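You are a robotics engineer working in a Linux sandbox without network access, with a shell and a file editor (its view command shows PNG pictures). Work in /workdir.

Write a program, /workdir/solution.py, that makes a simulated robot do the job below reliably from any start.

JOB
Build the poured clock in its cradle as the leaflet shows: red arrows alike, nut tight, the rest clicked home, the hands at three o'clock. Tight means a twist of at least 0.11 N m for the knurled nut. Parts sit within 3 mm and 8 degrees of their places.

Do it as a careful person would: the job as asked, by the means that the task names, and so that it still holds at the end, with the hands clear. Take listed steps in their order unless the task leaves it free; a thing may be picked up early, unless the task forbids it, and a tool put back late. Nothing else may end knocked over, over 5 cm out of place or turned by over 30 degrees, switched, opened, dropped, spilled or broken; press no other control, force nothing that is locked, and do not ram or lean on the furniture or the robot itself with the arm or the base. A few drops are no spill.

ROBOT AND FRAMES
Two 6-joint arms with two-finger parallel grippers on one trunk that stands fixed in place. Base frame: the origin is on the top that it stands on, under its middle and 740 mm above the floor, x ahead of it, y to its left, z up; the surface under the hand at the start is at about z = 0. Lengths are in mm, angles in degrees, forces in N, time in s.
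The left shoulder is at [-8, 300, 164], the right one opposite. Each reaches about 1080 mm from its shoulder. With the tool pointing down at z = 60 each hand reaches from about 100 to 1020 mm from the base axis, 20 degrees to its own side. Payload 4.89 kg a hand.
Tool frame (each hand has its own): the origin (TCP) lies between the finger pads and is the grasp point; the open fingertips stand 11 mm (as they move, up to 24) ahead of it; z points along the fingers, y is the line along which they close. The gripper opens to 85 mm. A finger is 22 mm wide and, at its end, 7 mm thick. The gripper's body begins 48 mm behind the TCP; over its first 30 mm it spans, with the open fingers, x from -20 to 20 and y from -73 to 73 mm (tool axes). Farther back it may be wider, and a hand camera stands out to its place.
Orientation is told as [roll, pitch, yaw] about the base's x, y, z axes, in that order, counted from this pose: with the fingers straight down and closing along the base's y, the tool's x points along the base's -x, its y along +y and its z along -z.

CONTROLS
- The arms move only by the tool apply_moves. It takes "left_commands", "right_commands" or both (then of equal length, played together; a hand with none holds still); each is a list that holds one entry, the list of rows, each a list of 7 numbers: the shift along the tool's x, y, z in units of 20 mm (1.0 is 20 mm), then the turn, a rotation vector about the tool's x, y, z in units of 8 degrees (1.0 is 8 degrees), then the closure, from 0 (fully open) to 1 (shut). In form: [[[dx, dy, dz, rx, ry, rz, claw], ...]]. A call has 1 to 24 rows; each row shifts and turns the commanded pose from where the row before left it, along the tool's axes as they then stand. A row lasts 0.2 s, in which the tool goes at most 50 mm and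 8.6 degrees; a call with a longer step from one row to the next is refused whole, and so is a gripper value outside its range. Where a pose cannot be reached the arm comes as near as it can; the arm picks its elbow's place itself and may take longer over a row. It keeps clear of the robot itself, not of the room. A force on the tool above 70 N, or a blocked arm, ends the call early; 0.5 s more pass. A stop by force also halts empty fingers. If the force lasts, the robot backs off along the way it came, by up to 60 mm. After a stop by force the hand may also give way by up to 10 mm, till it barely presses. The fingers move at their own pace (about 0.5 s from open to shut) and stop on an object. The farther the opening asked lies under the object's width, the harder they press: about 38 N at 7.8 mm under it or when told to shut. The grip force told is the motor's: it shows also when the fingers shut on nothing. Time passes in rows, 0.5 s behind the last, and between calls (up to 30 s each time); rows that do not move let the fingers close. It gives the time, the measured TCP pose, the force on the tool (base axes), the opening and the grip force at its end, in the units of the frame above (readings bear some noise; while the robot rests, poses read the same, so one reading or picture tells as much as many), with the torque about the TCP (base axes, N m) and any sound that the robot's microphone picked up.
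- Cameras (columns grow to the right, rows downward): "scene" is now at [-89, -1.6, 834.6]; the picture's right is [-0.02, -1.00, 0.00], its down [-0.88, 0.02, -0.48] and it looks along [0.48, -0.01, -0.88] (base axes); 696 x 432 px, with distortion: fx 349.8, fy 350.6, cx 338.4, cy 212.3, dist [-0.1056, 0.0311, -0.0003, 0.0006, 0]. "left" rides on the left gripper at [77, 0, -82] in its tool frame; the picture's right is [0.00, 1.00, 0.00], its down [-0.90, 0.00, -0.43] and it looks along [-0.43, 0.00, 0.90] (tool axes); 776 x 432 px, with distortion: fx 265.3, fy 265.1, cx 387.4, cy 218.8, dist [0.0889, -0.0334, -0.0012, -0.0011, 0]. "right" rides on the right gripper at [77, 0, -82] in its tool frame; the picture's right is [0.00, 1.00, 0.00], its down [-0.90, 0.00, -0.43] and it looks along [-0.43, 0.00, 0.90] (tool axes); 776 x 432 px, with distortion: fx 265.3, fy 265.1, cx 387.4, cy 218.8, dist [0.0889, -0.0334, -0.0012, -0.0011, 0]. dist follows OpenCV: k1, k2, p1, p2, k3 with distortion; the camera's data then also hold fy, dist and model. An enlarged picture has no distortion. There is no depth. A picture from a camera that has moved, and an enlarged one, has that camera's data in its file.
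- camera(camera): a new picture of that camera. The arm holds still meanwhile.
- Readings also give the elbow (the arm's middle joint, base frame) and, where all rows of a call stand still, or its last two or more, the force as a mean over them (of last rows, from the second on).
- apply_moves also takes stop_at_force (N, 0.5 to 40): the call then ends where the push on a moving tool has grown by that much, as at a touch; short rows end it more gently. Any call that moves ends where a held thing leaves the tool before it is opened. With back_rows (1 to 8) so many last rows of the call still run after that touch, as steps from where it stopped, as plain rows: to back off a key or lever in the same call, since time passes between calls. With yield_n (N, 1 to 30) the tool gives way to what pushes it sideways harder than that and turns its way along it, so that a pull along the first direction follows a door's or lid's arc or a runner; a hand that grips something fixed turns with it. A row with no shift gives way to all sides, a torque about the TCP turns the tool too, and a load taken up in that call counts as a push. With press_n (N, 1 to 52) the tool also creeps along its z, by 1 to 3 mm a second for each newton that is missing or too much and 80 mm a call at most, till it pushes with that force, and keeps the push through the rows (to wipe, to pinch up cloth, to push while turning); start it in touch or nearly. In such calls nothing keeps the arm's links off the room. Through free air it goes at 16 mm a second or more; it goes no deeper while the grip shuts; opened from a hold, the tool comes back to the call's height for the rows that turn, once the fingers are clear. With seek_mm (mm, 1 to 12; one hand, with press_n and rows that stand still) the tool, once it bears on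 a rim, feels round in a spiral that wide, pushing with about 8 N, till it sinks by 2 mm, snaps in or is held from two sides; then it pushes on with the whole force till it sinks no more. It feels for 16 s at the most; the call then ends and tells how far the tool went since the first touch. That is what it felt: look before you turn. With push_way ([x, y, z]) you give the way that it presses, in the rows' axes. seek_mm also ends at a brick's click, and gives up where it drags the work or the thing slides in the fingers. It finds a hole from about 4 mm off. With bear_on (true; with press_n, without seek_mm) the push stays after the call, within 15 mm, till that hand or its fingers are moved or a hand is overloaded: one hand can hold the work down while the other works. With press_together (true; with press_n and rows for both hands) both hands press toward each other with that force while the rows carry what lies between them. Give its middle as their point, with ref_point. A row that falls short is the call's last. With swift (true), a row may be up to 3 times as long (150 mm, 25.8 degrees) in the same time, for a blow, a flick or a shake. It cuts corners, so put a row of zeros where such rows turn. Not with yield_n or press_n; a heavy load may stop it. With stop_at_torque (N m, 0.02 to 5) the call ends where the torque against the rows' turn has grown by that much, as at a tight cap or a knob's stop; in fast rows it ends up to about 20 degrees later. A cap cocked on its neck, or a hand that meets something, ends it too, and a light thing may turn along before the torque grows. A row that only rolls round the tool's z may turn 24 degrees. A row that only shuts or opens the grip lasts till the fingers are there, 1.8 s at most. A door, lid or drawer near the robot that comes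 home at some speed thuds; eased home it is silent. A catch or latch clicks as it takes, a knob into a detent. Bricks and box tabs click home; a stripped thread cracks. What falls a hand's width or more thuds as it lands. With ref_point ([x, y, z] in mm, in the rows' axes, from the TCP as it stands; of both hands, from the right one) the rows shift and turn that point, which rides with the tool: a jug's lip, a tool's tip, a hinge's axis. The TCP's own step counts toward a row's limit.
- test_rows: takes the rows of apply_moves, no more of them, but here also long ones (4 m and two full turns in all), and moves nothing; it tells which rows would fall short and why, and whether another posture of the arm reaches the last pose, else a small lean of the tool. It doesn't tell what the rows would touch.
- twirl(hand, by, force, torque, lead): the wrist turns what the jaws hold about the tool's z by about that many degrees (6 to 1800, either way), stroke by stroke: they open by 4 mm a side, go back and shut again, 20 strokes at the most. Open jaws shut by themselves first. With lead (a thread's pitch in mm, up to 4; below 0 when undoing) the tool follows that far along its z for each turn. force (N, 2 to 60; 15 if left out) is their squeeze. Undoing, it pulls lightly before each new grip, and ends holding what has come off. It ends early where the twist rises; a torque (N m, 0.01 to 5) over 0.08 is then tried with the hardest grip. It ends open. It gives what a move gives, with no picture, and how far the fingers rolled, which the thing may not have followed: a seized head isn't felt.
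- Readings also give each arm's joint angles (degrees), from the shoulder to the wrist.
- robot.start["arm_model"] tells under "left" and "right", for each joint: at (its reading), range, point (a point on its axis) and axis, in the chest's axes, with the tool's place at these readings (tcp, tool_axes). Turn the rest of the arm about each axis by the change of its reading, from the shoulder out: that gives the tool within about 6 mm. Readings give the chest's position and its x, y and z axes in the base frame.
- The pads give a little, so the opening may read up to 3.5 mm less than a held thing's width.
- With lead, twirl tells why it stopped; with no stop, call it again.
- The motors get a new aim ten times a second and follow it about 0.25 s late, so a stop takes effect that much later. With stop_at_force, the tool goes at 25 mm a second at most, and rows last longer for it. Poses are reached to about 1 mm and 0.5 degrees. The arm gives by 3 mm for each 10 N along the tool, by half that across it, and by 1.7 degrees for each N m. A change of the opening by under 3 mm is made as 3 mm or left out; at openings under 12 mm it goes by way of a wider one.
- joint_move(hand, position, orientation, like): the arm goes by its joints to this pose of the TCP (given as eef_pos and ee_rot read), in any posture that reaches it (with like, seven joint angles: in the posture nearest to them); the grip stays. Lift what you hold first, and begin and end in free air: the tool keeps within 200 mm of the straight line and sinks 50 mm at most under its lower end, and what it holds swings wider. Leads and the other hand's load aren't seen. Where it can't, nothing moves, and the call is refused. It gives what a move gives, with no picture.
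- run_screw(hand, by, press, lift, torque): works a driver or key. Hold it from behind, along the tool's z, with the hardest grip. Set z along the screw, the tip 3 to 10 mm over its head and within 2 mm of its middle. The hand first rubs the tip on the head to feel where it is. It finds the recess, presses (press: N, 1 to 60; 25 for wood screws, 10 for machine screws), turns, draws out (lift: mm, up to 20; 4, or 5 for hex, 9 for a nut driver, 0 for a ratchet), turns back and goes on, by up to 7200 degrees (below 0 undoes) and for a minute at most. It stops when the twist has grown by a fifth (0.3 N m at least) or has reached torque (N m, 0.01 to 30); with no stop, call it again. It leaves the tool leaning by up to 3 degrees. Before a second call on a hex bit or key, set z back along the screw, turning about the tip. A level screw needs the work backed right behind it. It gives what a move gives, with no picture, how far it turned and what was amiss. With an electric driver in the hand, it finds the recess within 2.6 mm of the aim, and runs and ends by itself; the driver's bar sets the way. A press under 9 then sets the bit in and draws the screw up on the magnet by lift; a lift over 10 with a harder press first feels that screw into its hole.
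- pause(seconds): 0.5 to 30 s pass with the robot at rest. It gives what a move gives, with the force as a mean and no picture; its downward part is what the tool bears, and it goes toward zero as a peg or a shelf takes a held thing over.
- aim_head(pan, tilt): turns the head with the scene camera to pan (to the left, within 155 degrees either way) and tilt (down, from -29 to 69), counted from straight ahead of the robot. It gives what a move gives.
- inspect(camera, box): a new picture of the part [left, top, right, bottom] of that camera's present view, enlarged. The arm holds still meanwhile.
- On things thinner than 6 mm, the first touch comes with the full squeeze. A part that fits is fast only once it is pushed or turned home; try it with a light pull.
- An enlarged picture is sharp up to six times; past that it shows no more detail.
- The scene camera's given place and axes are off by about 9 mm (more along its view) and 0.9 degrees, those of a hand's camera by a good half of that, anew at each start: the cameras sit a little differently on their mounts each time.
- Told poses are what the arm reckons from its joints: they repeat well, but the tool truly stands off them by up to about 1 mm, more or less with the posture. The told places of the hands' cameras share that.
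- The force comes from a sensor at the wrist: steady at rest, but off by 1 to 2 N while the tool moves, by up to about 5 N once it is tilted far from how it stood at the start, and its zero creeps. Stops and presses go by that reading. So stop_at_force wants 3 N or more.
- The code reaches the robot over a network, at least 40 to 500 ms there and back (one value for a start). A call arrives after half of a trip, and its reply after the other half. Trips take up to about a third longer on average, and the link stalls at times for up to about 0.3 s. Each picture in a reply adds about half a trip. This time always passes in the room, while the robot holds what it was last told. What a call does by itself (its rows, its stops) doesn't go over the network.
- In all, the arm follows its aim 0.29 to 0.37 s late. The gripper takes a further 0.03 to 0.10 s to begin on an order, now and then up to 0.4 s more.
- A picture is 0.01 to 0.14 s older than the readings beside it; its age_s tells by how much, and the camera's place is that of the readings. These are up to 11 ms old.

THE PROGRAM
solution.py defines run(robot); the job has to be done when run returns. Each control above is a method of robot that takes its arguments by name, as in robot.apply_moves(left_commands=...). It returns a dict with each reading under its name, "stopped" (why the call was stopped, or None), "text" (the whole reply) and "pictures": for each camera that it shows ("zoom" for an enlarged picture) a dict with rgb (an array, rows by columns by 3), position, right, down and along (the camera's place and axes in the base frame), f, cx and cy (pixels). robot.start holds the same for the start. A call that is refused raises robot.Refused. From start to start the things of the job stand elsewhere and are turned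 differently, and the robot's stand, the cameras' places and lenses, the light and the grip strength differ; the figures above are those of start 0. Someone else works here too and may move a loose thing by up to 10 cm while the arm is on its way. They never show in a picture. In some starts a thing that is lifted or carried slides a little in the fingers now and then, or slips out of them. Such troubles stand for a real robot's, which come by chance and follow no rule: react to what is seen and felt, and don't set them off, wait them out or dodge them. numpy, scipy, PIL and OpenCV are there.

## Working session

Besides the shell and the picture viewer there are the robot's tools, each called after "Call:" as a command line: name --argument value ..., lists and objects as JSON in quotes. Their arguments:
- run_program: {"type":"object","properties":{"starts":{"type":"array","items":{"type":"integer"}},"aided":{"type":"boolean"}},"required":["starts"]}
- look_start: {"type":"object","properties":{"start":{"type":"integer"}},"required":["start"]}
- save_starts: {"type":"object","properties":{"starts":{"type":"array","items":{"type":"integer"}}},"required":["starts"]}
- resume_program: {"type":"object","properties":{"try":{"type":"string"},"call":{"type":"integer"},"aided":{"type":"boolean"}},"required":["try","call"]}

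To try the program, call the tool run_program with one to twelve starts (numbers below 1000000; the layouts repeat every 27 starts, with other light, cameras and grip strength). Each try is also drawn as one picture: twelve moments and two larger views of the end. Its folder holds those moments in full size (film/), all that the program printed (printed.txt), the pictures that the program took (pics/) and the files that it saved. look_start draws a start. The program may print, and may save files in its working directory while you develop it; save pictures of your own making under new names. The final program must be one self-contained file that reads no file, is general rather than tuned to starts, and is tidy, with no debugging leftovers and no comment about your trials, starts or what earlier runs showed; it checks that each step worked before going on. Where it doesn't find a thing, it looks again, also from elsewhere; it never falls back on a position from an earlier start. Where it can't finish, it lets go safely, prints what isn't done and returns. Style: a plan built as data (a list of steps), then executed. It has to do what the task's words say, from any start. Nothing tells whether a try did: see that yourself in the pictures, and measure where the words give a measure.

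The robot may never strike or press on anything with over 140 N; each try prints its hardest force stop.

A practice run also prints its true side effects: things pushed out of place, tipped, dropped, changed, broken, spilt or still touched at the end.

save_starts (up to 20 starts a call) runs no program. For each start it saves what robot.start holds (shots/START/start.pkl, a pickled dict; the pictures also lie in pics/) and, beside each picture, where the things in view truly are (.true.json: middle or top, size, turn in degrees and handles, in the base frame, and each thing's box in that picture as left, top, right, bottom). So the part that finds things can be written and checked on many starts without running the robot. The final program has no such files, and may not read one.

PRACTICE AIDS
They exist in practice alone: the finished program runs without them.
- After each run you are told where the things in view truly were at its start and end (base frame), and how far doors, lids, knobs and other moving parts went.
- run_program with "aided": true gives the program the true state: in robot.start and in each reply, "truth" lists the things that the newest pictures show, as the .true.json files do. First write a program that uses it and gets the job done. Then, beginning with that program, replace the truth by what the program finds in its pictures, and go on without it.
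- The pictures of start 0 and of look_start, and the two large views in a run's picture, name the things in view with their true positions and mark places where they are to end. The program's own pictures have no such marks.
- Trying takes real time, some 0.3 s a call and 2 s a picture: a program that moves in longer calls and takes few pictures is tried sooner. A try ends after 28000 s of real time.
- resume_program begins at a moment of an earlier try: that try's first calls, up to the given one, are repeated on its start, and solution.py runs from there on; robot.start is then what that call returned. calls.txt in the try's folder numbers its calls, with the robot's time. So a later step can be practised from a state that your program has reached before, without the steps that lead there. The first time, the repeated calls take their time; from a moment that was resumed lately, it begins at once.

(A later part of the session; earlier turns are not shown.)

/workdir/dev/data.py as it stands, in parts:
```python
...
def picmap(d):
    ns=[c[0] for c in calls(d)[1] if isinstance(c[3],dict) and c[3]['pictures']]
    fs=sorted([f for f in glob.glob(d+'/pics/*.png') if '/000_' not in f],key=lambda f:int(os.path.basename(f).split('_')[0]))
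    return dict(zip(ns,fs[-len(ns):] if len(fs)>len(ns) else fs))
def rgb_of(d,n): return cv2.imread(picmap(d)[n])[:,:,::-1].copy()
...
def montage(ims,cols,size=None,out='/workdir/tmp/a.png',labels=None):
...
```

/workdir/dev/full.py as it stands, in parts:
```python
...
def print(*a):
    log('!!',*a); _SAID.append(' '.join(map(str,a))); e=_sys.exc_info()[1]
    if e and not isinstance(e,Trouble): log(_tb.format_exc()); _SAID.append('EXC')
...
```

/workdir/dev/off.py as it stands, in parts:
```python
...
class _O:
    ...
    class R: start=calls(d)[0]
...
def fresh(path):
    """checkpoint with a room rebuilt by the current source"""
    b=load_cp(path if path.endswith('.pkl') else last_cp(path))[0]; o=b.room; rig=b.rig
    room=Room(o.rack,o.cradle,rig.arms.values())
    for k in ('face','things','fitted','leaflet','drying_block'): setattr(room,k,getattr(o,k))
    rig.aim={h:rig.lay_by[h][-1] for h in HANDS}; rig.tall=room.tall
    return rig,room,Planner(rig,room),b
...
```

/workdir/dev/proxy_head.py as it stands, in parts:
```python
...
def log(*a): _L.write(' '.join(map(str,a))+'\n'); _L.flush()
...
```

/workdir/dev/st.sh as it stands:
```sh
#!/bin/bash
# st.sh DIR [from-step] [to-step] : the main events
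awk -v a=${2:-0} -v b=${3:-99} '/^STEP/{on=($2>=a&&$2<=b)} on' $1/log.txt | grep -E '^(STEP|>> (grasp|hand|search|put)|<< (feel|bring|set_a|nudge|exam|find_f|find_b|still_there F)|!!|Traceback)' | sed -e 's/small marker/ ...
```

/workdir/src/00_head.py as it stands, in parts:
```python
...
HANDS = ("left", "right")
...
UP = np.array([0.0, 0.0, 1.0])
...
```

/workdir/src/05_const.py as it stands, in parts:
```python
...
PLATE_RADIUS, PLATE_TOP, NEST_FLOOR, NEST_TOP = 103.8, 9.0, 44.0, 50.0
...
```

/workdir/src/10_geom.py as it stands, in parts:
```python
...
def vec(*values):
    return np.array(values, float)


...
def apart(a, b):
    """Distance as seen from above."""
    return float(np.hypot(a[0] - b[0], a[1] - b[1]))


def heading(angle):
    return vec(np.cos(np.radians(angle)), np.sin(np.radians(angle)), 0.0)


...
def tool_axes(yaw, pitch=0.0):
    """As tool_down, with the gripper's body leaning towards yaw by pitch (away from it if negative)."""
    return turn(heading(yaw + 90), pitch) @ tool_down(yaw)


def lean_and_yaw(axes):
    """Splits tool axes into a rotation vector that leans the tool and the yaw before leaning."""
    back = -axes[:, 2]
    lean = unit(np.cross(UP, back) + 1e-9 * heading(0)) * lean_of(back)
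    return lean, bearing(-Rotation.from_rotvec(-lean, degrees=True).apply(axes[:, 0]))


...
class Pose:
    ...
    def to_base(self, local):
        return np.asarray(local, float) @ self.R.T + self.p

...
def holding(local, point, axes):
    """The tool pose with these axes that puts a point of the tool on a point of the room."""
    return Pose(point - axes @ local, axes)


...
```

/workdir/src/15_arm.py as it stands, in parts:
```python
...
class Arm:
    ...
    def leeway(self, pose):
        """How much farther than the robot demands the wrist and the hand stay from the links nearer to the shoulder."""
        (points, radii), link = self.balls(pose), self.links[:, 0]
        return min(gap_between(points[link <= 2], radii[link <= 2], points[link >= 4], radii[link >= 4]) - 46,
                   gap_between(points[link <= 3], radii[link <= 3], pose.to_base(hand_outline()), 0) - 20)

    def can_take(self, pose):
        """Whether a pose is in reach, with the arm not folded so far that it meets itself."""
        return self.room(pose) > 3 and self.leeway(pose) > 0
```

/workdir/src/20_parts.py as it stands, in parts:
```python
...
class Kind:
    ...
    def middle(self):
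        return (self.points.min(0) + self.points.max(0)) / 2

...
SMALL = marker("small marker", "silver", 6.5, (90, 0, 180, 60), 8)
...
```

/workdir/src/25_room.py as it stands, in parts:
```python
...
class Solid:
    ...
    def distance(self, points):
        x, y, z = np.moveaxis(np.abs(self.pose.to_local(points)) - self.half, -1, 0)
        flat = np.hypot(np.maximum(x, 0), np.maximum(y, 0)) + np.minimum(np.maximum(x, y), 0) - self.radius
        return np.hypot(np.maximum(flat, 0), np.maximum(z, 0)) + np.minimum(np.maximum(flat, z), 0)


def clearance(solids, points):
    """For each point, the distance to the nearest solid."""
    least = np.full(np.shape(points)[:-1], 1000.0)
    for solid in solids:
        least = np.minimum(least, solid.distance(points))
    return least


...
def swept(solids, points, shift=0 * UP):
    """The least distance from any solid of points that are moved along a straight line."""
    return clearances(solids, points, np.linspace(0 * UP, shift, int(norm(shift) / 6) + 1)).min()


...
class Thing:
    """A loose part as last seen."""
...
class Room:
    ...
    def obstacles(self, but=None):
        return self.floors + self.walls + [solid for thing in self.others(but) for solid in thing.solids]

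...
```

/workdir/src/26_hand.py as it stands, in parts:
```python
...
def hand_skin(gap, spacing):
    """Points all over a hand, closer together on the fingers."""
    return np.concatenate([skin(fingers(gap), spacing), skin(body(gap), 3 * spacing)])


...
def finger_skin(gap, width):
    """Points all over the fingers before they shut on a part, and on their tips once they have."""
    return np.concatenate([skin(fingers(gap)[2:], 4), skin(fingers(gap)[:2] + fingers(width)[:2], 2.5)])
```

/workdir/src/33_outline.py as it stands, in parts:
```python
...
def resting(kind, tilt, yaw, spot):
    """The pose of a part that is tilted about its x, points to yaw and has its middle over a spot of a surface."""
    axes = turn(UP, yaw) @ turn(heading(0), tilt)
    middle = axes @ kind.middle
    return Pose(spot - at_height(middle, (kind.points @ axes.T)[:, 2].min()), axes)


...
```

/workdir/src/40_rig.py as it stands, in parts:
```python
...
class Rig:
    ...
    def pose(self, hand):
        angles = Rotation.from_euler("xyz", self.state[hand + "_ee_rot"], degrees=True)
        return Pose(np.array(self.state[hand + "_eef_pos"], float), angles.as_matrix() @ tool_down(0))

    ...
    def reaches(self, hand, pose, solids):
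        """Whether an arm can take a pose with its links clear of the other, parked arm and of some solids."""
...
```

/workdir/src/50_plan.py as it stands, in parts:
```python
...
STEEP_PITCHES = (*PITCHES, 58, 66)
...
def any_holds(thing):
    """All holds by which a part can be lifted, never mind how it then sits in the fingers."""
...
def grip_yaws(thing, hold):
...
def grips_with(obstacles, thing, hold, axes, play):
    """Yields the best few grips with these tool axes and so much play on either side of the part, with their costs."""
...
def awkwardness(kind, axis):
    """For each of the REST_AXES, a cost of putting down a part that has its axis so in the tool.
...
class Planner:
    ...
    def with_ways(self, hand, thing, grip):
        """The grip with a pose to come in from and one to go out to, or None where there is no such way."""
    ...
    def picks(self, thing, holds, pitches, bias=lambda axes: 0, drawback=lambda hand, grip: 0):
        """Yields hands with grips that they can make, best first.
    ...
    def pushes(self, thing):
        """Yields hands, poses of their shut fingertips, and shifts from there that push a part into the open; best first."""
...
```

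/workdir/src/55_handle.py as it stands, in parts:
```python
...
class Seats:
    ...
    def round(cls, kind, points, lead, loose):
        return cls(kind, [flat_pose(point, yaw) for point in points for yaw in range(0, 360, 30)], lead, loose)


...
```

View /workdir/tmp/a.png

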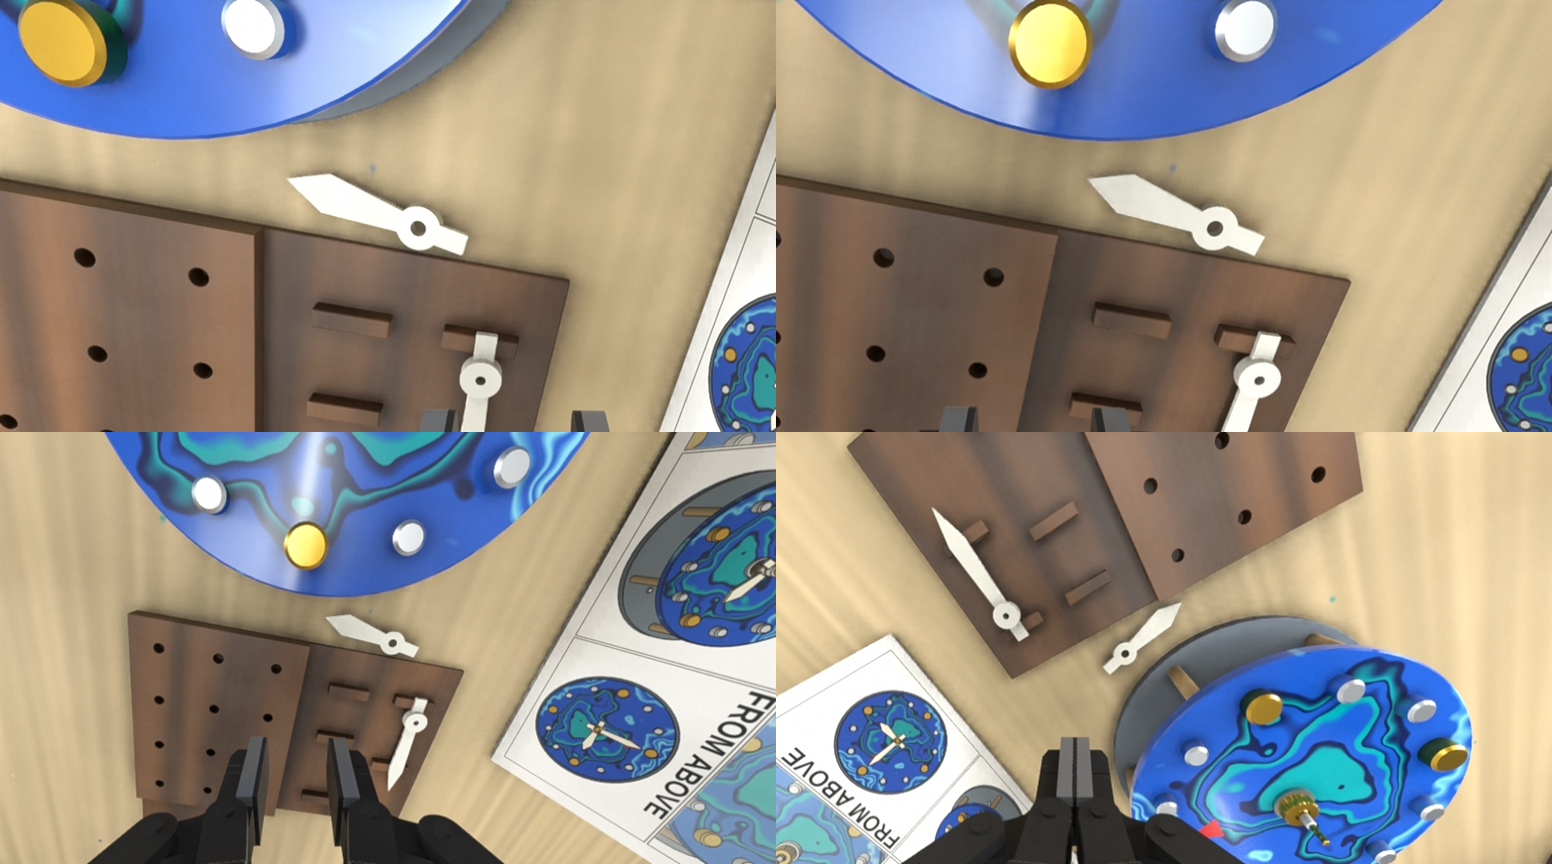

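```bash
cd /workdir && dev/st.sh runs/051_start148 19 19 | head -30; grep -n "look_under\|ID .*small marker 0.[4-9]" runs/051_start148/log.txt | tail -12; grep -n -A14 ">> examine small marker \[31[56]" runs/051_start148/log.txt | cut -c1-150 | head -40
```

```text
STEP 19 1199 click sm 8 of 8 home real3777 cpu474
>> search sm
ex None 13s
>> search sm
ex None 38s
>> search sm
ex None 39s
>> search sm
Traceback (most recent call last):
1587:ID 2 small marker 0.43 [414.6 238.7 6.2] tilt72 3.6s
1619:ID 2 small marker 0.56 [431.9 231.9 6.3] tilt90 1.5s
1712:ID 1 small marker 0.50 [239.6 148.5 75.4] tilt73 2.1s
1885:ID 1 small marker 0.60 [315.5 174.1 15.0] tilt62 1.0s
2143:ID 1 small marker 0.59 [315.9 174.0 15.0] tilt61 0.7s
2170:ID 1 small marker 0.42 [221.8 136.6 15.4] tilt90 1.3s
2178:ID 1 small marker 0.44 [222.1 137.0 15.4] tilt90 1.3s
2361:ID 1 small marker 0.59 [315.8 174.3 15.0] tilt62 0.7s
2388:ID 1 small marker 0.44 [222.8 136.5 15.5] tilt90 1.4s
2398:ID 1 small marker 0.47 [222.7 136.7 15.5] tilt90 1.0s
2438:    self.look_under_face(known)
2440:  File "solution.py", line 1704, in look_under_face
1904:>> examine small marker [315.5 174.1 15.0] t62 b87 fit0.60
1905-1343 test_ t=  every row is in reach
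1906-1344 apply t=2719.3  L17 p[335.2 219.0 116.9] r[-0.3 -20.3 -40.4] F[-1.1 0.1 -0.9] g15.8/0 
1907-1345 inspe t= {'camera': 'left'} 
1908-1346 apply t=2721.2  L5 p[270.6 142.9 117.4] r[-0.3 -20.3 -40.4] F[-1.8 -0.3 -0.8] g15.8/0 
1909-1347 inspe t= {'camera': 'left'} 
1910-ID 2 [315.5 174.1 15.0] 3.0s
1911-1348 inspe t= {'camera': 'left'} 
1912-1349 inspe t= {'camera': 'left'} 
1913-ID 1 [313.1 208.9 8.0] 1.7s
1914-1350 inspe t= {'camera': 'left'} 
1915-ID 1 [230.3 -32.3 8.0] 1.8s
1916-1351 inspe t= {'camera': 'left'} 
1917-ID 1 [213.5 81.7 8.0] 1.1s
1918-1352 inspe t= {'camera': 'left'} 
--
2218:>> examine small marker [315.9 174.0 15.0] t61 b88 fit0.59
2219-1525 test_ t=  every row is in reach
2220-1526 apply t=2993.1  L9 p[327.4 227.0 114.5] r[-0.2 0.0 9.9] F[-1.1 -1.0 -0.1] g15.8/0 
2221-1527 inspe t= {'camera': 'left'} 
2222-1528 apply t=2994.9  L5 p[344.0 128.4 114.1] r[-0.2 0.0 9.9] F[-1.1 -1.1 0.5] g15.8/0 
2223-1529 inspe t= {'camera': 'left'} 
2224-ID 2 [315.9 174.0 15.0] 1.5s
2225-1530 inspe t= {'camera': 'left'} 
2226-<< examine None 11s
2227->> search small marker
2228-1531 test_ t=  every row is in reach
2229-1532 apply t=3002.7  L24 p[326.1 369.3 242.3] r[0.5 0.1 179.8] F[-0.6 0.0 0.6] g15.8/0 
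2230-1533 apply t=3003.6  L1 p[326.2 369.2 242.2] r[0.5 0.1 179.7] F[-0.9 -0.0 0.7] g15.8/0 
2231-1534 inspe t= {'camera': 'left'} 
2232-1535 inspe t= {'camera': 'left'} 
```

```bash
cd /workdir && cat src/35_spot.py | sed -n '150,286p'; cat src/32_fit.py
```

```text
    def misses(self, thing):
        """Whether a part's place is in plain sight and empty."""
        spot = self.view.on_level(thing.middle, self.plan.frame.p[2])
        near = np.linalg.norm(self.plan.points - spot, axis=-1) < min(thing.kind.reach, 20)
        signs = self.black if thing.kind is MOVEMENT else self.unusual
        return (-12 < thing.foot - self.plan.frame.p[2] < 20 and apart(spot, self.plan.frame.p) < 200
                and self.free[near].all() and signs[near].mean() < 0.15)

    def hide(self, solids):
        self.free &= ~covered(self.plan, self.view, solids, 3)

    def blobs(self, faintest):
        """Yields, for one place after the other, the blobs that it could belong to."""
        boxes = disc_mean(self.black * self.free, 22, 6) - disc_mean(self.black, 50, 42)
        while (cell := self.peak(boxes, 0.4)) is not None:
            yield [Blob(self.plan.points[cell], [MOVEMENT])]
            boxes *= self.away_from(cell) > 60
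        untried = np.ones(self.free.shape, bool)
        while (cell := self.peak(untried * self.strength(), faintest)) is not None:
            yield self.long_blob(cell) + [Blob(self.plan.points[cell], SMALL_KINDS)]
            untried &= self.away_from(cell) > 14

    def away_from(self, cell):
        return np.linalg.norm(self.plan.points - self.plan.points[cell], axis=-1)

    def strength(self):
        unusual = np.float32(self.unusual * self.free)
        return disc_mean(unusual, 4.5) + 0.1 * disc_mean(unusual, 8)

    def long_blob(self, cell):
        """The pale stretch that a place belongs to, if it is as long and as narrow as a hand of the clock."""
        near = self.away_from(cell) < 7
        alike = np.linalg.norm(self.tones - np.percentile(self.tones[near], (80, 30, 30), axis=0).diagonal(), axis=-1) < 0.25
        labels = cv2.connectedComponents(alike.astype(np.uint8))[1]
        points = self.plan.points[labels == np.bincount(labels[near], alike[near]).argmax()]
        axes = np.linalg.eigh(np.cov(points.T, bias=True))[1].T
        along = points @ axes[2]
        if not 50 < np.ptp(along) < 105 or np.ptp(points @ axes[1]) > 26:
            return []
        yaws = bearing(axes[2]) + np.add.outer((0, 180), np.arange(-6, 7, 3)).ravel()
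        return [Blob(points[[along.argmin(), along.argmax()]].mean(0), POINTERS, yaws)]


def supported(room, kind, pose, view):
    """The poses along a part's line of sight in which it rests on a floor, or a washer on a hand of the clock."""
    middle, points = pose.to_base(kind.middle), pose.to_base(kind.points)
    foot, poses = points[:, 2].min(), []
    ledges = [solid for thing in room.pointers if kind is WASHER and thing.tilt < 15 for solid in thing.solids]
    for floor in room.floors + ledges:
        shift = view.on_level(middle, middle[2] + floor.top - foot) - middle
        low = points[points[:, 2] < foot + 1] + shift
        low = np.concatenate([low, (low + low.mean(0)) / 2, [low.mean(0)]])
        if floor.distance(low).min() < 1.5 and clearance(room.floors, points + shift).min() > -3:
            if not any(abs(other.p[2] - pose.p[2] - shift[2]) < 0.1 for other in poses):
                poses.append(pose.shifted(shift))
    return poses


def settled(room, kind, pose, views):
    """The pose of a clock's hand, moved along the line of sight onto a floor that it all but touches."""
    points = pose.to_base(np.concatenate([kind.points, np.outer(range(-16, 46, 3), heading(0)) + 2 * UP * (pose.R[2, 2] < 0)]))
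    downwards = np.mean([view.on_level(pose.p, pose.p[2] - 1) for view in views], 0) - pose.p
    shifts = np.outer(np.arange(-3.5, 3.6, 0.2), downwards)
    first = np.argmax(clearances(room.floors, points, shifts) < -0.2)
    return pose.shifted(shifts[first]) if first else pose


def identify(room, views, blob, leniency):
    """The part that fits a blob best in pictures from one or more places; None if no part fits well."""
    best = None
    for _ in range(3):
        best = max([*filter(None, [best]), *fits_near(room, views, blob)], key=lambda thing: thing.fit, default=None)
        if not best or norm(views[0].on_level(best.middle, blob.point[2]) - blob.point) < 0.45 * best.kind.reach:
            break
        blob = replace(blob, point=best.middle)
    return best if best and best.fit + leniency > LEAST_FIT.get(best.kind, 0.62) and not room.explains(best) else None


def fits_near(room, views, blob):
    """Parts whose outlines fit the pictures close to a blob."""
    spot = views[0].on_level(blob.point, room.level(blob.point) + 6) - 6 * UP
    reach = max(kind.reach for kind in blob.kinds) + 11
    scale = max(1.0, reach / 36)
    rough = [Patch(view, spot + 6 * UP, reach + 4 * i, 0.5 * scale, blob.kinds[0]) for i, view in enumerate(views)]
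    gold = max(patch.gold for patch in rough)
    guesses = []
    for kind in room.still_loose(blob.kinds):
        if kind.colour == "gold" and gold < 0.04 or kind.colour == "silver" and gold > 0.25:
            continue
        for tilt in kind.tilts:
            yaws = yaws_of(kind, tilt) if blob.yaws is None else blob.yaws
            fits = [slide_to_fit(kind, resting(kind, tilt, yaw, spot), rough[0], 8 * scale ** 2) for yaw in yaws]
            for _, pose in sorted(fits, key=lambda fit: -fit[0])[:3]:
                guesses += [(fit_of(kind, on, rough) - unlikeliness(kind, tilt), kind, tilt, on)
                            for on in supported(room, kind, pose, views[0])]
    guesses = sorted(guesses, key=lambda guess: -guess[0])[:6 if blob.yaws is None else 6 * len(views)]
    things = []
    for _, kind, tilt, pose in guesses:
        fine = [Patch(view, pose.to_base(kind.middle), reach - 3, 0.28 * scale, kind) for view in views]
        fit, pose = refine(kind, pose, fine, slack_of(kind, tilt, len(views)))
        pose = settled(room, kind, pose, views) if kind in POINTERS else pose
        thing = Thing(kind, pose, fit - unlikeliness(kind, tilt) / len(views), len(views) > 1)
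        if abs(thing.tilt - abs(tilt)) < 20 + 15 * (kind in POINTERS) and any(in_plain_sight(room, thing, view) for view in views):
            things.append(thing)
    return [thing for thing in things if thing.kind not in POINTERS or blade_agrees(thing, views)]


def in_plain_sight(room, thing, view):
    """Whether a picture shows all of a part, and not the red arrow or a stand's edge that looks like a washer."""
    edge_on = thing.kind is WASHER and unit(thing.pose.to_local(view.camera.p))[2] < 0.5
    arrow = redness(view.sample(thing.middle[None, None])).max() > 0.7
    return view.shows(thing.pose.to_base(thing.kind.points)).all() and not (edge_on or arrow or room.hidden(view.camera.p, thing.middle[None]))


def blade_agrees(thing, views):
    """Whether a blade goes on to 65 mm only for the minute hand, and shows no step at the hub if its flat side is up."""
    def line(*spans):
        return thing.pose.to_base(np.outer(np.concatenate(spans), heading(0)) + 2 * UP * (thing.tilt < 90))

    blade, neck = line(range(30, 65)), line(range(-14, -4), range(5, 15))
    tones = [tones_of(view.sample(blade[None]))[0] for view in views if view.shows(blade).all()]
    step = max(np.ptp(shades(view.sample(neck[None])).mean(-1)) for view in views)
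    goes_on = [norm(tone[:10].mean(0) - tone[-10:].mean(0)) < 0.2 for tone in tones]
    return (thing.kind is MINUTE_HAND) in goes_on and (thing.tilt < 135 or step < 0.15)


def unlikeliness(kind, tilt):
    """What is taken off the fit of an attitude in which a part seldom comes to rest."""
    return 0.0 if tilt == kind.tilts[0] or kind is WASHER else 0.07 if tilt % 90 else 0.04


def slack_of(kind, tilt, views):
    if kind in POINTERS and views > 1:
        return vec(5, 5, 3, 10, 10, 30)
    return vec(5, 5, 1, 8, 8, 30) if tilt % 90 else vec(5, 5, 0.3, 1, 1, 30)


# ---------------------------------------------------------------- measuring in pictures

def shades(rgb):
    """Logarithmic brightness, so that contrast does not depend on the light."""
    return np.log(np.asarray(rgb, np.float32) + 6.0)


def light(rgb):
    """Brightness in proportion to the light, in which blur leaves an edge where it is."""
    return (np.asarray(rgb, np.float32) / 255) ** 2


def tones_of(rgb):
    """Brightness, yellowness and redness, weighted so that a step in each tells about as much."""
    red, green, blue = np.moveaxis(np.log(cv2.GaussianBlur(np.asarray(rgb, np.float32), (0, 0), 0.9) + 25), -1, 0)
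    return np.stack([0.3 * (green + blue), 1.5 * (red - blue), 1.5 * (red - green)], -1)


def disc_mean(image, radius, hole=0.0):
    reach = np.arange(-np.ceil(radius), np.ceil(radius) + 1)
    distance = np.hypot(*np.meshgrid(reach, reach))
    kernel = np.clip(radius + 0.5 - distance, 0, 1) * (np.clip(distance - hole + 0.5, 0, 1) if hole else 1)
    return cv2.filter2D(image, -1, (kernel / kernel.sum()).astype(np.float32), borderType=cv2.BORDER_REPLICATE)


def round_edges(plan, image, radius):
    """For each place, how much of a circle round it gets brighter outwards (1 all of it, -1 the reverse)."""
    image = cv2.GaussianBlur(image, (0, 0), 0.8)
    slopes = np.gradient(image / plan.step)
    length = np.hypot(*slopes) + 0.04
    reach = np.arange(-np.ceil(radius / plan.step) - 2, np.ceil(radius / plan.step) + 3)
    offsets = np.meshgrid(reach, reach, indexing="ij")
    distance = np.hypot(*offsets) + 1e-6
    ring = np.clip(1.2 - np.abs(distance - radius / plan.step), 0, 1)
    return plan.seen * sum(cv2.filter2D(slope / length, -1, (ring * offset / distance / ring.sum()).astype(np.float32))
                           for slope, offset in zip(slopes, offsets))


def match_pattern(plan, response, pattern, yaws):
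    """The pose at which a pattern of points gathers most of a response, and the mean that it gathers."""
    best = (-np.inf, None)
    for yaw in yaws:
        total = np.zeros_like(response)
        for dx, dy, _ in pattern @ turn(UP, yaw).T / plan.step:
            total += cv2.warpAffine(response, np.float32([[1, 0, -dy], [0, 1, -dx]]), response.shape[::-1])
        peak = np.unravel_index(total.argmax(), total.shape)
        if total[peak] > best[0]:
            best = (total[peak], Pose(plan.point(*peak), plan.frame.R @ turn(UP, yaw)))
    return best[1], best[0] / len(pattern)


def fit_circle(view, frame, radius, sign, reach, tone=lambda rgb: light(rgb).mean(-1)):
    """Centre and radius of a circular edge in a frame's plane, and the share of it that shows.

    The tone rises outwards where sign is 1 and falls where it is -1.
    """
    rays = circle(1.0, 48) @ frame.R.T
    centre, share = frame.p, 0.0
    for span in (reach, reach / 2):
        steps = np.linspace(radius - span, radius + span, 41)
        points = centre + rays[:, None] * steps[:, None]
        slope = sign * np.diff(cv2.GaussianBlur(tone(view.sample(points)), (0, 0), 1.5, sigmaY=0.6), axis=1)
        peak = slope.max(1, keepdims=True)
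        weight = np.clip(slope - 0.6 * peak, 0, None) * (np.abs(np.arange(40) - slope.argmax(1)[:, None]) < 7) + 1e-9
        found = weight @ (steps[1:] + steps[:-1]) / 2 / weight.sum(1)
        good = view.shows(points).all(1) & (peak[:, 0] > max(0.2 * np.median(peak), 0))
        if good.sum() < 12:
            return centre, radius, 0.0
        terms = np.column_stack([rays @ frame.R[:, :2], np.ones(48)])[good]
        fit = least_squares(lambda x: terms @ x - found[good], vec(0, 0, radius), loss="cauchy", f_scale=reach / 12)
        centre, radius, share = centre + frame.R[:, :2] @ fit.x[:2], fit.x[2], np.sum(np.abs(fit.fun) < reach / 6) / 48
    return centre, radius, share


def peak_near(plan, response, point, reach):
    near = np.linalg.norm(plan.points - point, axis=-1) < reach
    return plan.points[np.unravel_index(np.where(near, response, -np.inf).argmax(), response.shape)]
```

```bash
cd /workdir && sed -n '1879,1886p;2138,2143p' runs/051_start148/log.txt | cut -c1-150; cat > tmp/c1.py <<'EOF'
from off import *
d='/workdir/runs/051_start148'
rig,room,pl,b=fresh(d)
print([ (t.kind.name,t.middle.round(),round(t.tilt),round(t.pose.yaw)) for t in room.things])
t=[t for t in room.things if apart(t.middle,vec(316,174,0))<5][0]
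t0=time.time()
def bias(axes): return awkwardness(t.kind, t.pose.R[:, 2] @ axes).min()
for h,g in islice(pl.picks(t,any_holds(t),STEEP_PITCHES,bias),5): print(h,g.pose.p,lean_and_yaw(g.pose.R),g.hold.width,g.away.p-g.pose.p)
print(time.time()-t0)
for h,s,sh in islice(pl.pushes(t),5): print('push',h,s.p,lean_and_yaw(s.R),sh)
print(time.time()-t0)
pm=picmap(d)
import re
L=open(d+'/log.txt').read().split('\n')
n0=int(L[1883].split()[0]); print(n0)
montage([rgb_of(d,n) for n in (n0-1,n0,1345,1347)],2,size=(776,432))
EOF
dev/py ../tmp/c1.py
```

```text
1329 inspe t= {'camera': 'left'} 
ID 1 [358.0 185.7 8.0] 1.8s
1330 test_ t=  every row is in reach
1331 apply t=2692.7  L17 p[333.6 212.0 118.1] r[0.1 -36.3 -105.2] F[-2.1 0.7 -0.2] g15.8/0 
1332 inspe t= {'camera': 'left'} 
1333 inspe t= {'camera': 'left'} 
ID 1 small marker 0.60 [315.5 174.1 15.0] tilt62 1.0s
1334 inspe t= {'camera': 'left'} 
ID 1 [341.2 160.5 8.0] 1.2s
1481 test_ t=  every row is in reach
1482 apply t=2923.7  L17 p[333.6 212.1 118.2] r[-0.1 -36.4 -105.3] F[-2.2 1.0 -0.0] g15.8/0 
1483 inspe t= {'camera': 'left'} 
1484 inspe t= {'camera': 'left'} 
ID 1 small marker 0.59 [315.9 174.0 15.0] tilt61 0.7s
[('minute hand', array([401., -90.,  15.]), 1, -91), ('hour hand', array([362., -97.,  15.]), 0, -85), ("other kit's cap", array([ 356., -406.,    6.]), 0, 0), ("other kit's cap", array([ 308., -406.,    6.]), 0, 0), ("other kit's cap", array([ 404., -406.,    6.]), 0, 1), ("other kit's cap", array([ 260., -405.,    6.]), 0, -1), ('cap', array([  41., -203.,    5.]), 0, 3), ('small marker', array([316., 174.,  15.]), 62, 176), ('small marker', array([223., 137.,  15.]), 90, -54)]
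0.8464322090148926
36.40922927856445
1333
```

View /workdir/tmp/a.png

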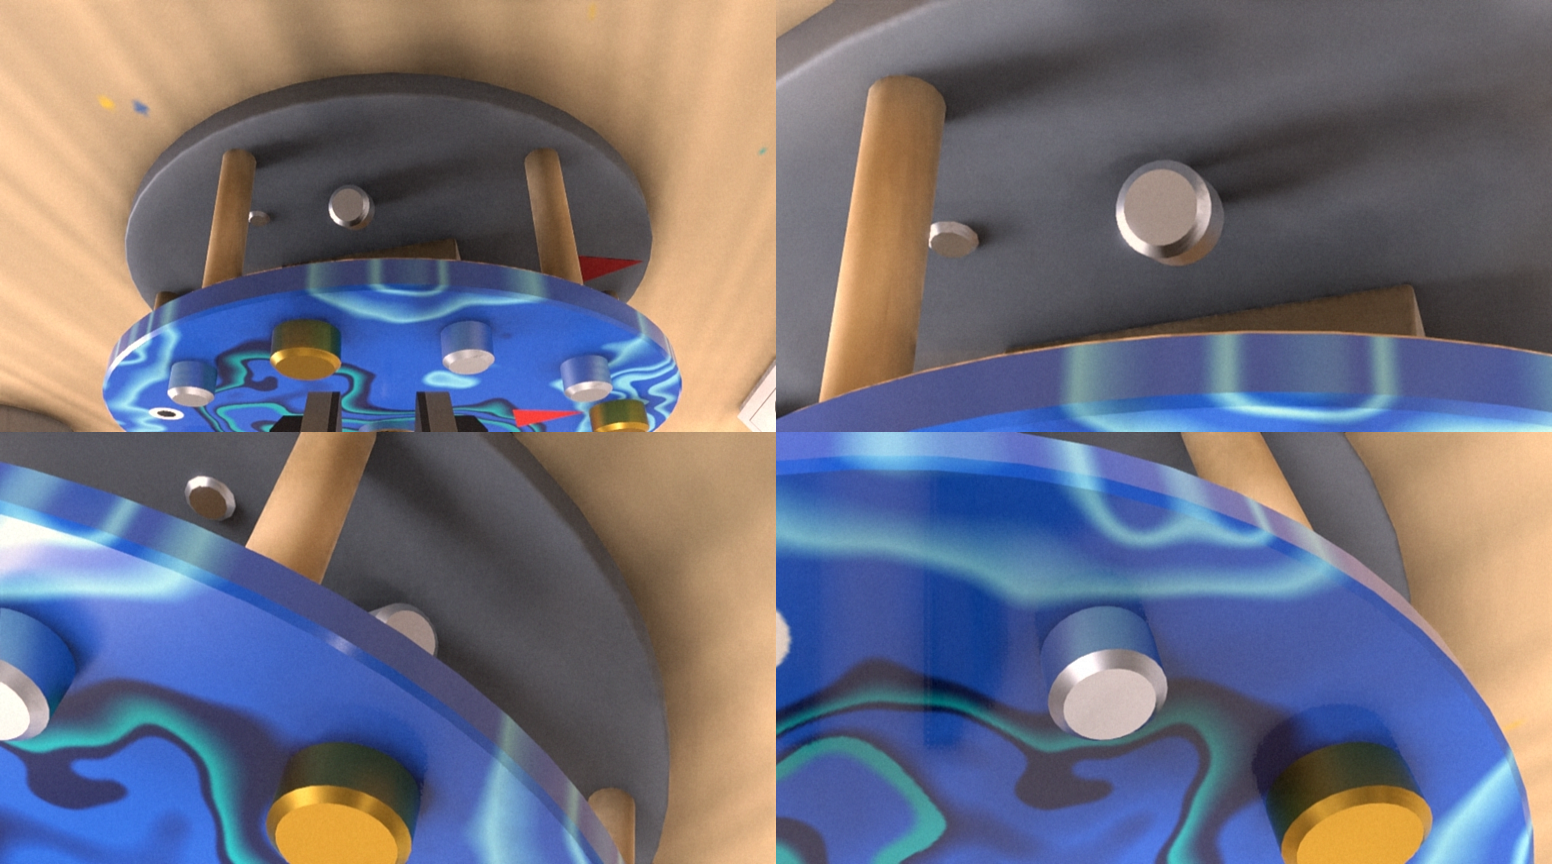

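```bash
cd /workdir && cat src/15_arm.py | sed -n 1,94p; grep -n "def tool_axes" -A6 src/10_geom.py; grep -n "def tool_down" -A5 src/10_geom.py; cat > tmp/c2.py <<'EOF'
from off import *
d='/workdir/runs/051_start148'
rig,room,pl,b=fresh(d)
t=[t for t in room.things if apart(t.middle,vec(316,174,0))<5][0]
obs=pl.round(t,80)
for hold in any_holds(t):
  for yaw in grip_yaws(t,hold):
    for pitch in (48,58,66,72,78,84,-58,-66,-72,-78):
        axes=tool_axes(yaw,pitch)
        rough = holding(20 * UP, t.middle, axes)
        G=list(grips_with(obs,t,hold,axes,3.0))
        if G: 
            g=G[0][1]; pts=g.pose.to_base(hand_skin(round(g.gap),3))
            print(hold.width,round(yaw),pitch,len(G),[(round(a.room(rough)),round(a.leeway(rough))) for a in rig.arms.values()],[ (round(swept(room.obstacles(t),g.pose.to_base(hand_skin(round(g.gap),3))),1), rig.reaches('left',g.pose,room.obstacles(t))) for _,g in G])
EOF
dev/py ../tmp/c2.py
```

```text
# ---------------------------------------------------------------- arms

def gap_between(points, radii, others, other_radii):
    """The least distance between two sets of balls."""
    return float((cdist(points, others) - np.reshape(radii, (-1, 1)) - other_radii).min())


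class Arm:
    """Kinematics of one arm, in the posture family that it starts in."""

    JOINTS = [0, 1, 3, 4, 5, 6]

    def __init__(self, model, chest):
        self.zero = np.array(model["at"])[self.JOINTS]
        self.range = np.array(model["range"])[self.JOINTS]
        self.points = chest.to_base(np.array(model["point"])[self.JOINTS])
        self.axes = np.array([unit(a) for a in np.array(model["axis"])[self.JOINTS] @ chest.R.T])
        self.tool = Pose(chest.to_base(model["tcp"]), chest.R @ np.array(model["tool_axes"]).T)
        self.base = self.points[0]
        a6, a7 = self.axes[4], self.axes[5]
        along = np.linalg.lstsq(np.stack([a6, -a7], 1), self.points[5] - self.points[4], rcond=None)[0][0]
        self.wrist = self.points[4] + along * a6
        self.wrist_in_tool = self.tool.to_local(self.wrist)
        self.wrist_offset = along
        self.flip = np.sign(np.cross(self.axes[3], a7) @ a6)
        self.links = self.model_links()

    def solve(self, pose):
        """Joint angles for a tool pose, or None where it is out of reach."""
        a1, a2, a4, a5, a6, a7 = self.axes
        wrist = pose.to_base(self.wrist_in_tool)
        reach, offset = apart(wrist, self.base), (self.wrist - self.base) @ a2
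        if reach < abs(offset) + 5:
            return None
        ahead = np.cross(a2, UP)
        now = np.arcsin(offset / reach) - np.arcsin(offset / apart(self.wrist, self.base))
        swing = bearing(wrist - self.base) - bearing(self.wrist - self.base) - np.degrees(now) * np.cross(ahead, a2)[2]
        undo = turn(UP, -swing)
        wrist = self.base + undo @ (wrist - self.base)
        spin = undo @ pose.R @ self.tool.R.T
        cross = np.cross(a5, spin @ a7)
        if norm(cross) < 0.15:
            return None
        new6 = self.flip * unit(cross)
        flat = lambda v: v - a2 * (v @ a2)
        upper, fore = flat(self.points[2] - self.points[1]), flat(self.points[4] - self.points[2])
        goal = flat(wrist - self.wrist_offset * new6 - self.points[1])
        cosine = (goal @ goal - upper @ upper - fore @ fore) / (2 * norm(upper) * norm(fore))
        if abs(cosine) > 0.995:
            return None
        bend = np.degrees(np.arccos(cosine)) - angle_about(a4, upper, fore)
        lift = angle_about(a2, upper + turn(a4, bend) @ fore, goal)
        pitch = angle_about(a2, a6, new6)
        tip = angle_about(new6, turn(a2, pitch) @ a7, spin @ a7)
        roll = angle_about(spin @ a7, new6, spin @ a6)
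        change = vec(swing * a1[2], lift, bend, (pitch - lift - bend) * (a5 @ a2), tip, roll)
        middle = self.range.mean(1)
        return middle + wrap(self.zero + change - middle)

    def room(self, pose):
        """Degrees left to the nearest joint limit; negative where the pose cannot be taken."""
        q = self.solve(pose)
        return -1.0 if q is None else float(np.minimum(q - self.range[:, 0], self.range[:, 1] - q).min())

    def model_links(self):
        """Balls that fill the links, as rows of the link's number, the middle and the radius."""
        base, shoulder, elbow, forearm_end, wrist, flange = self.points
        out, on, down = unit(shoulder - base), unit(self.wrist - wrist), unit(flange - self.wrist)
        rods = [(1, base - 100 * UP, base + 20 * UP, 60), (2, shoulder - 100 * out, shoulder + 20 * out, 60),
                (2, shoulder, elbow + 131 * out, 50), (3, elbow + 20 * out, elbow + 140 * out, 55), (3, elbow, forearm_end, 38),
                (4, forearm_end - 20 * out, forearm_end + 120 * out, 40), (5, wrist - 10 * on, self.wrist, 40),
                (5, self.wrist - 20 * down, flange, 40)]
        return np.array([(link, *point, radius) for link, a, b, radius in rods
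                         for point in np.linspace(a, b, int(norm(b - a) / 20) + 2)])

    def balls(self, pose):
        """The arm with its tool at a pose, as middles and radii of balls."""
        points, change = self.links[:, 1:4].copy(), self.solve(pose) - self.zero
        for i in (4, 3, 2, 1, 0):
            moved = self.links[:, 0] > i
            points[moved] = (points[moved] - self.points[i]) @ turn(self.axes[i], change[i]).T + self.points[i]
        return points, self.links[:, 4]

    def leeway(self, pose):
        """How much farther than the robot demands the wrist and the hand stay from the links nearer to the shoulder."""
        (points, radii), link = self.balls(pose), self.links[:, 0]
        return min(gap_between(points[link <= 2], radii[link <= 2], points[link >= 4], radii[link >= 4]) - 46,
                   gap_between(points[link <= 3], radii[link <= 3], pose.to_base(hand_outline()), 0) - 20)

    def can_take(self, pose):
        """Whether a pose is in reach, with the arm not folded so far that it meets itself."""
        return self.room(pose) > 3 and self.leeway(pose) > 0


60:def tool_axes(yaw, pitch=0.0):
61-    """As tool_down, with the gripper's body leaning towards yaw by pitch (away from it if negative)."""
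62-    return turn(heading(yaw + 90), pitch) @ tool_down(yaw)
63-
64-
65-def lean_and_yaw(axes):
66-    """Splits tool axes into a rotation vector that leans the tool and the yaw before leaning."""
55:def tool_down(yaw):
56-    """Tool axes with the fingers straight down and the hand camera looking towards yaw."""
57-    return turn(UP, yaw) @ np.diag([-1.0, 1.0, -1.0])
58-
59-
60-def tool_axes(yaw, pitch=0.0):Traceback (most recent call last):
  File "/workdir/dev/../tmp/c2.py", line 14, in <module>
    print(hold.width,round(yaw),pitch,len(G),[(round(a.room(rough)),round(a.leeway(rough))) for a in rig.arms.values()],[ (round(swept(room.obstacles(t),g.pose.to_base(hand_skin(round(g.gap),3))),1), rig.reaches('left',g.pose,room.obstacles(t))) for _,g in G])
                                                                          ~~~~~~~~^^^^^^^
  File "<string>", line 249, in leeway
  File "<string>", line 241, in balls
TypeError: unsupported operand type(s) for -: 'NoneType' and 'float'
```

```bash
cd /workdir && sed -i 's/round(a.leeway(rough)))/a.room(rough)>0 and round(a.leeway(rough)))/' tmp/c2.py && dev/py ../tmp/c2.py
```

```text
13 87 78 1 [(12, 42), (-1, False)] [(np.float64(-29.2), np.False_)]
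13 87 84 1 [(15, 58), (-1, False)] [(np.float64(-29.9), np.False_)]
13 267 -78 1 [(11, 42), (-1, False)] [(np.float64(-29.2), np.False_)]
```

```bash
cd /workdir && grep -n "def resting" -A8 src/*.py | head -12; cat > tmp/c3.py <<'EOF'
from off import *
import sys
rng=np.random.default_rng(0); res=[]; t0=time.time()
for d in ('051_start148','051_start153','051_start150','051_start146'):
    rig,room,pl,b=fresh('/workdir/runs/'+d); room.things=[]
    n=0
    while n<25:
        r=rng.uniform(55,98); a=rng.uniform(0,360); tilt=rng.choice([90,90,62,180]); 
        t=Thing(SMALL,resting(SMALL,tilt,rng.uniform(0,360),room.cradle.to_base(r*heading(a)+PLATE_TOP*UP)))
        if clearance(room.cradle_parts,t.pose.to_base(SMALL.points)).min()<0: continue
        n+=1
        def bias(axes): return awkwardness(t.kind, t.pose.R[:, 2] @ axes).min()
        g=next(pl.picks(t,any_holds(t),STEEP_PITCHES,bias),None)
        res.append((r,a,tilt,g is not None))
res=np.array(res,float)
print(res[:,3].mean(),time.time()-t0)
for lo,hi in ((55,70),(70,85),(85,99)):
    print(lo,[(tilt,int(m.sum()),int(res[m,3].sum())) for tilt in (90,62,180) for m in [(res[:,0]>=lo)&(res[:,0]<hi)&(res[:,2]==tilt)]])
print([(a,int(m.sum()),int(res[m,3].sum())) for a in range(-15,345,60) for m in [(res[:,1]-a)%360<60]])
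EOF
dev/py ../tmp/c3.py
```

```text
src/33_outline.py:91:def resting(kind, tilt, yaw, spot):
src/33_outline.py-92-    """The pose of a part that is tilted about its x, points to yaw and has its middle over a spot of a surface."""
src/33_outline.py-93-    axes = turn(UP, yaw) @ turn(heading(0), tilt)
src/33_outline.py-94-    middle = axes @ kind.middle
src/33_outline.py-95-    return Pose(spot - at_height(middle, (kind.points @ axes.T)[:, 2].min()), axes)
src/33_outline.py-96-
src/33_outline.py-97-
src/33_outline.py-98-def yaws_of(kind, tilt):
src/33_outline.py-99-    if tilt % 180:
0.05 457.5304090976715
55 [(90, 13, 0), (62, 9, 0), (180, 7, 0)]
70 [(90, 17, 0), (62, 8, 0), (180, 11, 1)]
85 [(90, 18, 2), (62, 8, 0), (180, 9, 2)]
[(-15, 17, 1), (45, 15, 1), (105, 20, 0), (165, 20, 0), (225, 14, 1), (285, 14, 2)]
```

```bash
cd /workdir && cat > tmp/c4.py <<'EOF'
from off import *
rig,room,pl,b=fresh('/workdir/runs/051_start148'); room.things=[]
print(room.drying_block[0].pose.p, room.cradle.p)
for a in range(15,360,60):
  for r in (70,90):
    t=Thing(SMALL,resting(SMALL,180,0,room.cradle.to_base(r*heading(a)+PLATE_TOP*UP)))
    obs=pl.round(t,80); out=[]
    for hold in any_holds(t)[:1]:
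      for yaw,pitch in [(a,p) for p in (36,48,58,66)]+[(a+180,-p) for p in (36,48,58,66)]:
        G=list(grips_with(obs,t,hold,tool_axes(yaw,pitch),3.0)); s='-'
        if G:
            s='g'
            for _,g in G:
                if swept(room.obstacles(t),g.pose.to_base(hand_skin(round(g.gap),3)))>0.2:
                    s=max(s,'h')
                    for h in HANDS:
                        if rig.arms[h].can_take(g.pose): s=max(s,'k')
                        if rig.reaches(h,g.pose,room.obstacles(t)):
                            s=max(s,'r')
                            if pl.with_ways(h,t,g): s='w'
        out.append(f'{pitch}:{s}')
    print(a,r,' '.join(out))
EOF
dev/py ../tmp/c4.py
```

```text
[379.2  420.42  30.09] [310.06 109.78   0.  ]
15 70 36:- 48:- 58:- 66:g -36:- -48:- -58:- -66:g
15 90 36:- 48:- 58:g 66:g -36:- -48:- -58:g -66:g
75 70 36:- 48:- 58:- 66:g -36:- -48:- -58:- -66:g
75 90 36:- 48:- 58:w 66:g -36:- -48:- -58:g -66:g
135 70 36:- 48:- 58:- 66:g -36:- -48:- -58:- -66:g
135 90 36:- 48:- 58:g 66:g -36:- -48:- -58:g -66:g
195 70 36:- 48:- 58:- 66:g -36:- -48:- -58:- -66:g
195 90 36:- 48:- 58:g 66:g -36:- -48:- -58:g -66:g
255 70 36:- 48:- 58:- 66:- -36:- -48:- -58:- -66:-
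255 90 36:- 48:- 58:w 66:g -36:- -48:- -58:g -66:g
315 70 36:- 48:- 58:- 66:g -36:- -48:- -58:- -66:g
315 90 36:- 48:- 58:g 66:g -36:- -48:- -58:g -66:g
```

```bash
cd /workdir && cat > tmp/c5.py <<'EOF'
from off import *
rig,room,pl,b=fresh('/workdir/runs/051_start148'); room.things=[]
a,r=75,90
t=Thing(SMALL,resting(SMALL,180,0,room.cradle.to_base(r*heading(a)+PLATE_TOP*UP)))
obs=pl.round(t,80); hold=any_holds(t)[0]
print(t.middle,t.foot,room.face.p,room.face.R)
for p in (24,36,48,58):
    G=list(grips_with([room.stands[3]],t,hold,tool_axes(a,p),3.0))
    print(p,len(G))
    for _,g in G:
        pts=g.pose.to_base(finger_skin(19,13))
        print(g.pose.p,[(s.pose.p.round(),s.half,s.radius,s.distance(pts).min().round(1)) for s in obs if s.distance(pts).min()<2])
EOF
dev/py ../tmp/c5.py
```

```text
[333.58 196.65  17.25] 9.0 [311.01 110.19  69.14] [[ 1.   -0.03  0.  ]
 [ 0.03  1.    0.  ]
 [ 0.    0.    1.  ]]
24 2
[334.7  200.84  36.54] [(array([311., 110.,  65.]), array([0. , 0. , 4.5]), 100.0, np.float64(-4.0)), (array([310., 110.,   4.]), array([0. , 0. , 4.5]), 103.8, np.float64(0.7)), (array([311., 110.,  65.]), array([0. , 0. , 4.5]), 100.0, np.float64(-4.0)), (array([308., 190.,  74.]), array([0.  , 0.  , 4.75]), np.float64(9.0), np.float64(1.9))]
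[334.98 201.88  36.49] [(array([311., 110.,  65.]), array([0. , 0. , 4.5]), 100.0, np.float64(-4.1)), (array([310., 110.,   4.]), array([0. , 0. , 4.5]), 103.8, np.float64(0.6)), (array([311., 110.,  65.]), array([0. , 0. , 4.5]), 100.0, np.float64(-4.1))]
36 1
[335.65 204.39  35.74] [(array([311., 110.,  65.]), array([0. , 0. , 4.5]), 100.0, np.float64(-4.2)), (array([310., 110.,   4.]), array([0. , 0. , 4.5]), 103.8, np.float64(0.5)), (array([311., 110.,  65.]), array([0. , 0. , 4.5]), 100.0, np.float64(-4.2))]
48 1
[336.09 206.05  34.02] [(array([311., 110.,  65.]), array([0. , 0. , 4.5]), 100.0, np.float64(-0.0)), (array([310., 110.,   4.]), array([0. , 0. , 4.5]), 103.8, np.float64(0.5)), (array([311., 110.,  65.]), array([0. , 0. , 4.5]), 100.0, np.float64(-0.0))]
58 1
[336.36 207.03  31.83] [(array([310., 110.,   4.]), array([0. , 0. , 4.5]), 103.8, np.float64(0.5))]
```

```bash
cd /workdir && grep -n -B7 -A3 "slipped\|no longer in the fingers" runs/051_start148/log.txt | grep -v "^--\|test_\|File\|raise\|    " | cut -c1-210 | head -50
```

```text
395->> grasp right movement [85.5 214.9 27.2] t2 b53 fit0.70 w56.0 gap65 skew0.0 lean0 held[3.1 -0.0 22.6] at[87.6 216.8 21.6]
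396-270 apply t=525.5 {'stop_at_force': 4.0} R10 p[87.4 216.4 21.1] r[0.0 0.2 52.7] F[-0.3 0.5 0.3] g65.3/0 
397-271 apply t=527.2  R1 p[87.4 216.4 21.4] r[0.0 0.1 53.0] F[-0.5 0.1 0.7] g56.1/35 
398-272 apply t=528.7  R4 p[87.4 216.6 45.9] r[0.0 0.2 53.0] F[-0.1 0.0 -0.7] g56.1/35 
399->> bring_over 
401-274 apply t=530.5  R12 p[140.4 190.9 145.0] r[0.4 -0.4 61.9] F[-1.0 0.1 0.1] g0.0/27 stopped in row 5 (right hand): the held thing left the tool; the commanded pose is now the measured one
402:!! lay the movement in the nest: a part slipped out of the fingers
403-275 apply t=531.7  R1 p[140.7 190.9 145.3] r[0.3 -0.4 61.9] F[-0.6 0.4 0.2] g65.3/0 
404-276 apply t=533.2  R4 p[140.7 191.1 180.0] r[0.3 -0.4 61.9] F[-0.4 -0.2 0.1] g65.3/0 
1251->> still_there 
1252-902 inspe t= {'camera': 'left'} 
1253-<< still_there True 1s
1254->> grasp left small marker [430.4 229.9 6.3] t90 b-4 fit0.49 w6.0 gap15 skew0.0 lean0 held[-13.0 -0.0 19.0] at[416.2 230.9 25.3]
1255-903 apply t=1945.1 {'stop_at_force': 4.0} L9 p[416.1 230.9 24.8] r[-0.2 0.3 -4.1] F[-1.2 0.8 1.2] g14.9/0 
1256-904 apply t=1946.2  L1 p[416.1 231.0 24.9] r[-0.2 0.3 -4.1] F[-1.2 0.8 1.2] g5.9/33 
1257-905 apply t=1947.9  L4 p[415.5 231.2 49.8] r[-0.2 0.3 -4.1] F[-1.1 0.5 0.3] g0.0/28 stopped in row 4 (left hand): the held thing left the tool; the commanded pose is now the measured one
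1258:!! click small marker 5 of 8 home: a part slipped out of the fingers
1259-906 apply t=1949.1  L1 p[415.5 231.2 49.7] r[-0.2 0.3 -4.1] F[-1.2 0.5 0.2] g14.9/0 
1260-907 apply t=1950.6  L4 p[415.4 231.1 84.5] r[-0.2 0.3 -4.1] F[-1.5 0.5 0.4] g14.9/0 
1314-950 apply t=2045.6  R3 p[340.0 236.3 122.8] r[-0.3 45.1 -90.1] F[-4.1 1.1 1.7] g15.8/0 
1315->> bring_over 
1317-952 apply t=2051.3  R24 p[442.3 -641.2 416.9] r[0.2 0.0 0.1] F[-0.7 0.8 0.8] g15.8/0 
1318-953 apply t=2055.4  R17 p[-123.9 -820.5 547.9] r[0.0 -0.1 0.1] F[-0.7 0.3 1.0] g15.8/0 
1320-955 apply t=2057.4  L17 p[308.2 239.4 145.1] r[-30.7 0.1 -0.3] F[-2.7 0.6 -0.2] g0.0/28 heard: thud|stopped in row 6 (left hand): the held thing left the tool; the commanded pose is now the measured one
1321:!! click small marker 5 of 8 home: a part slipped out of the fingers
1322-956 apply t=2058.5  L1 p[308.2 239.5 145.0] r[-30.8 0.1 -0.3] F[-2.3 0.7 -0.3] g24.1/0 
1323-957 apply t=2060.0  L4 p[308.0 239.5 180.1] r[-30.8 0.1 -0.3] F[-2.4 1.5 0.3] g24.1/0 
```

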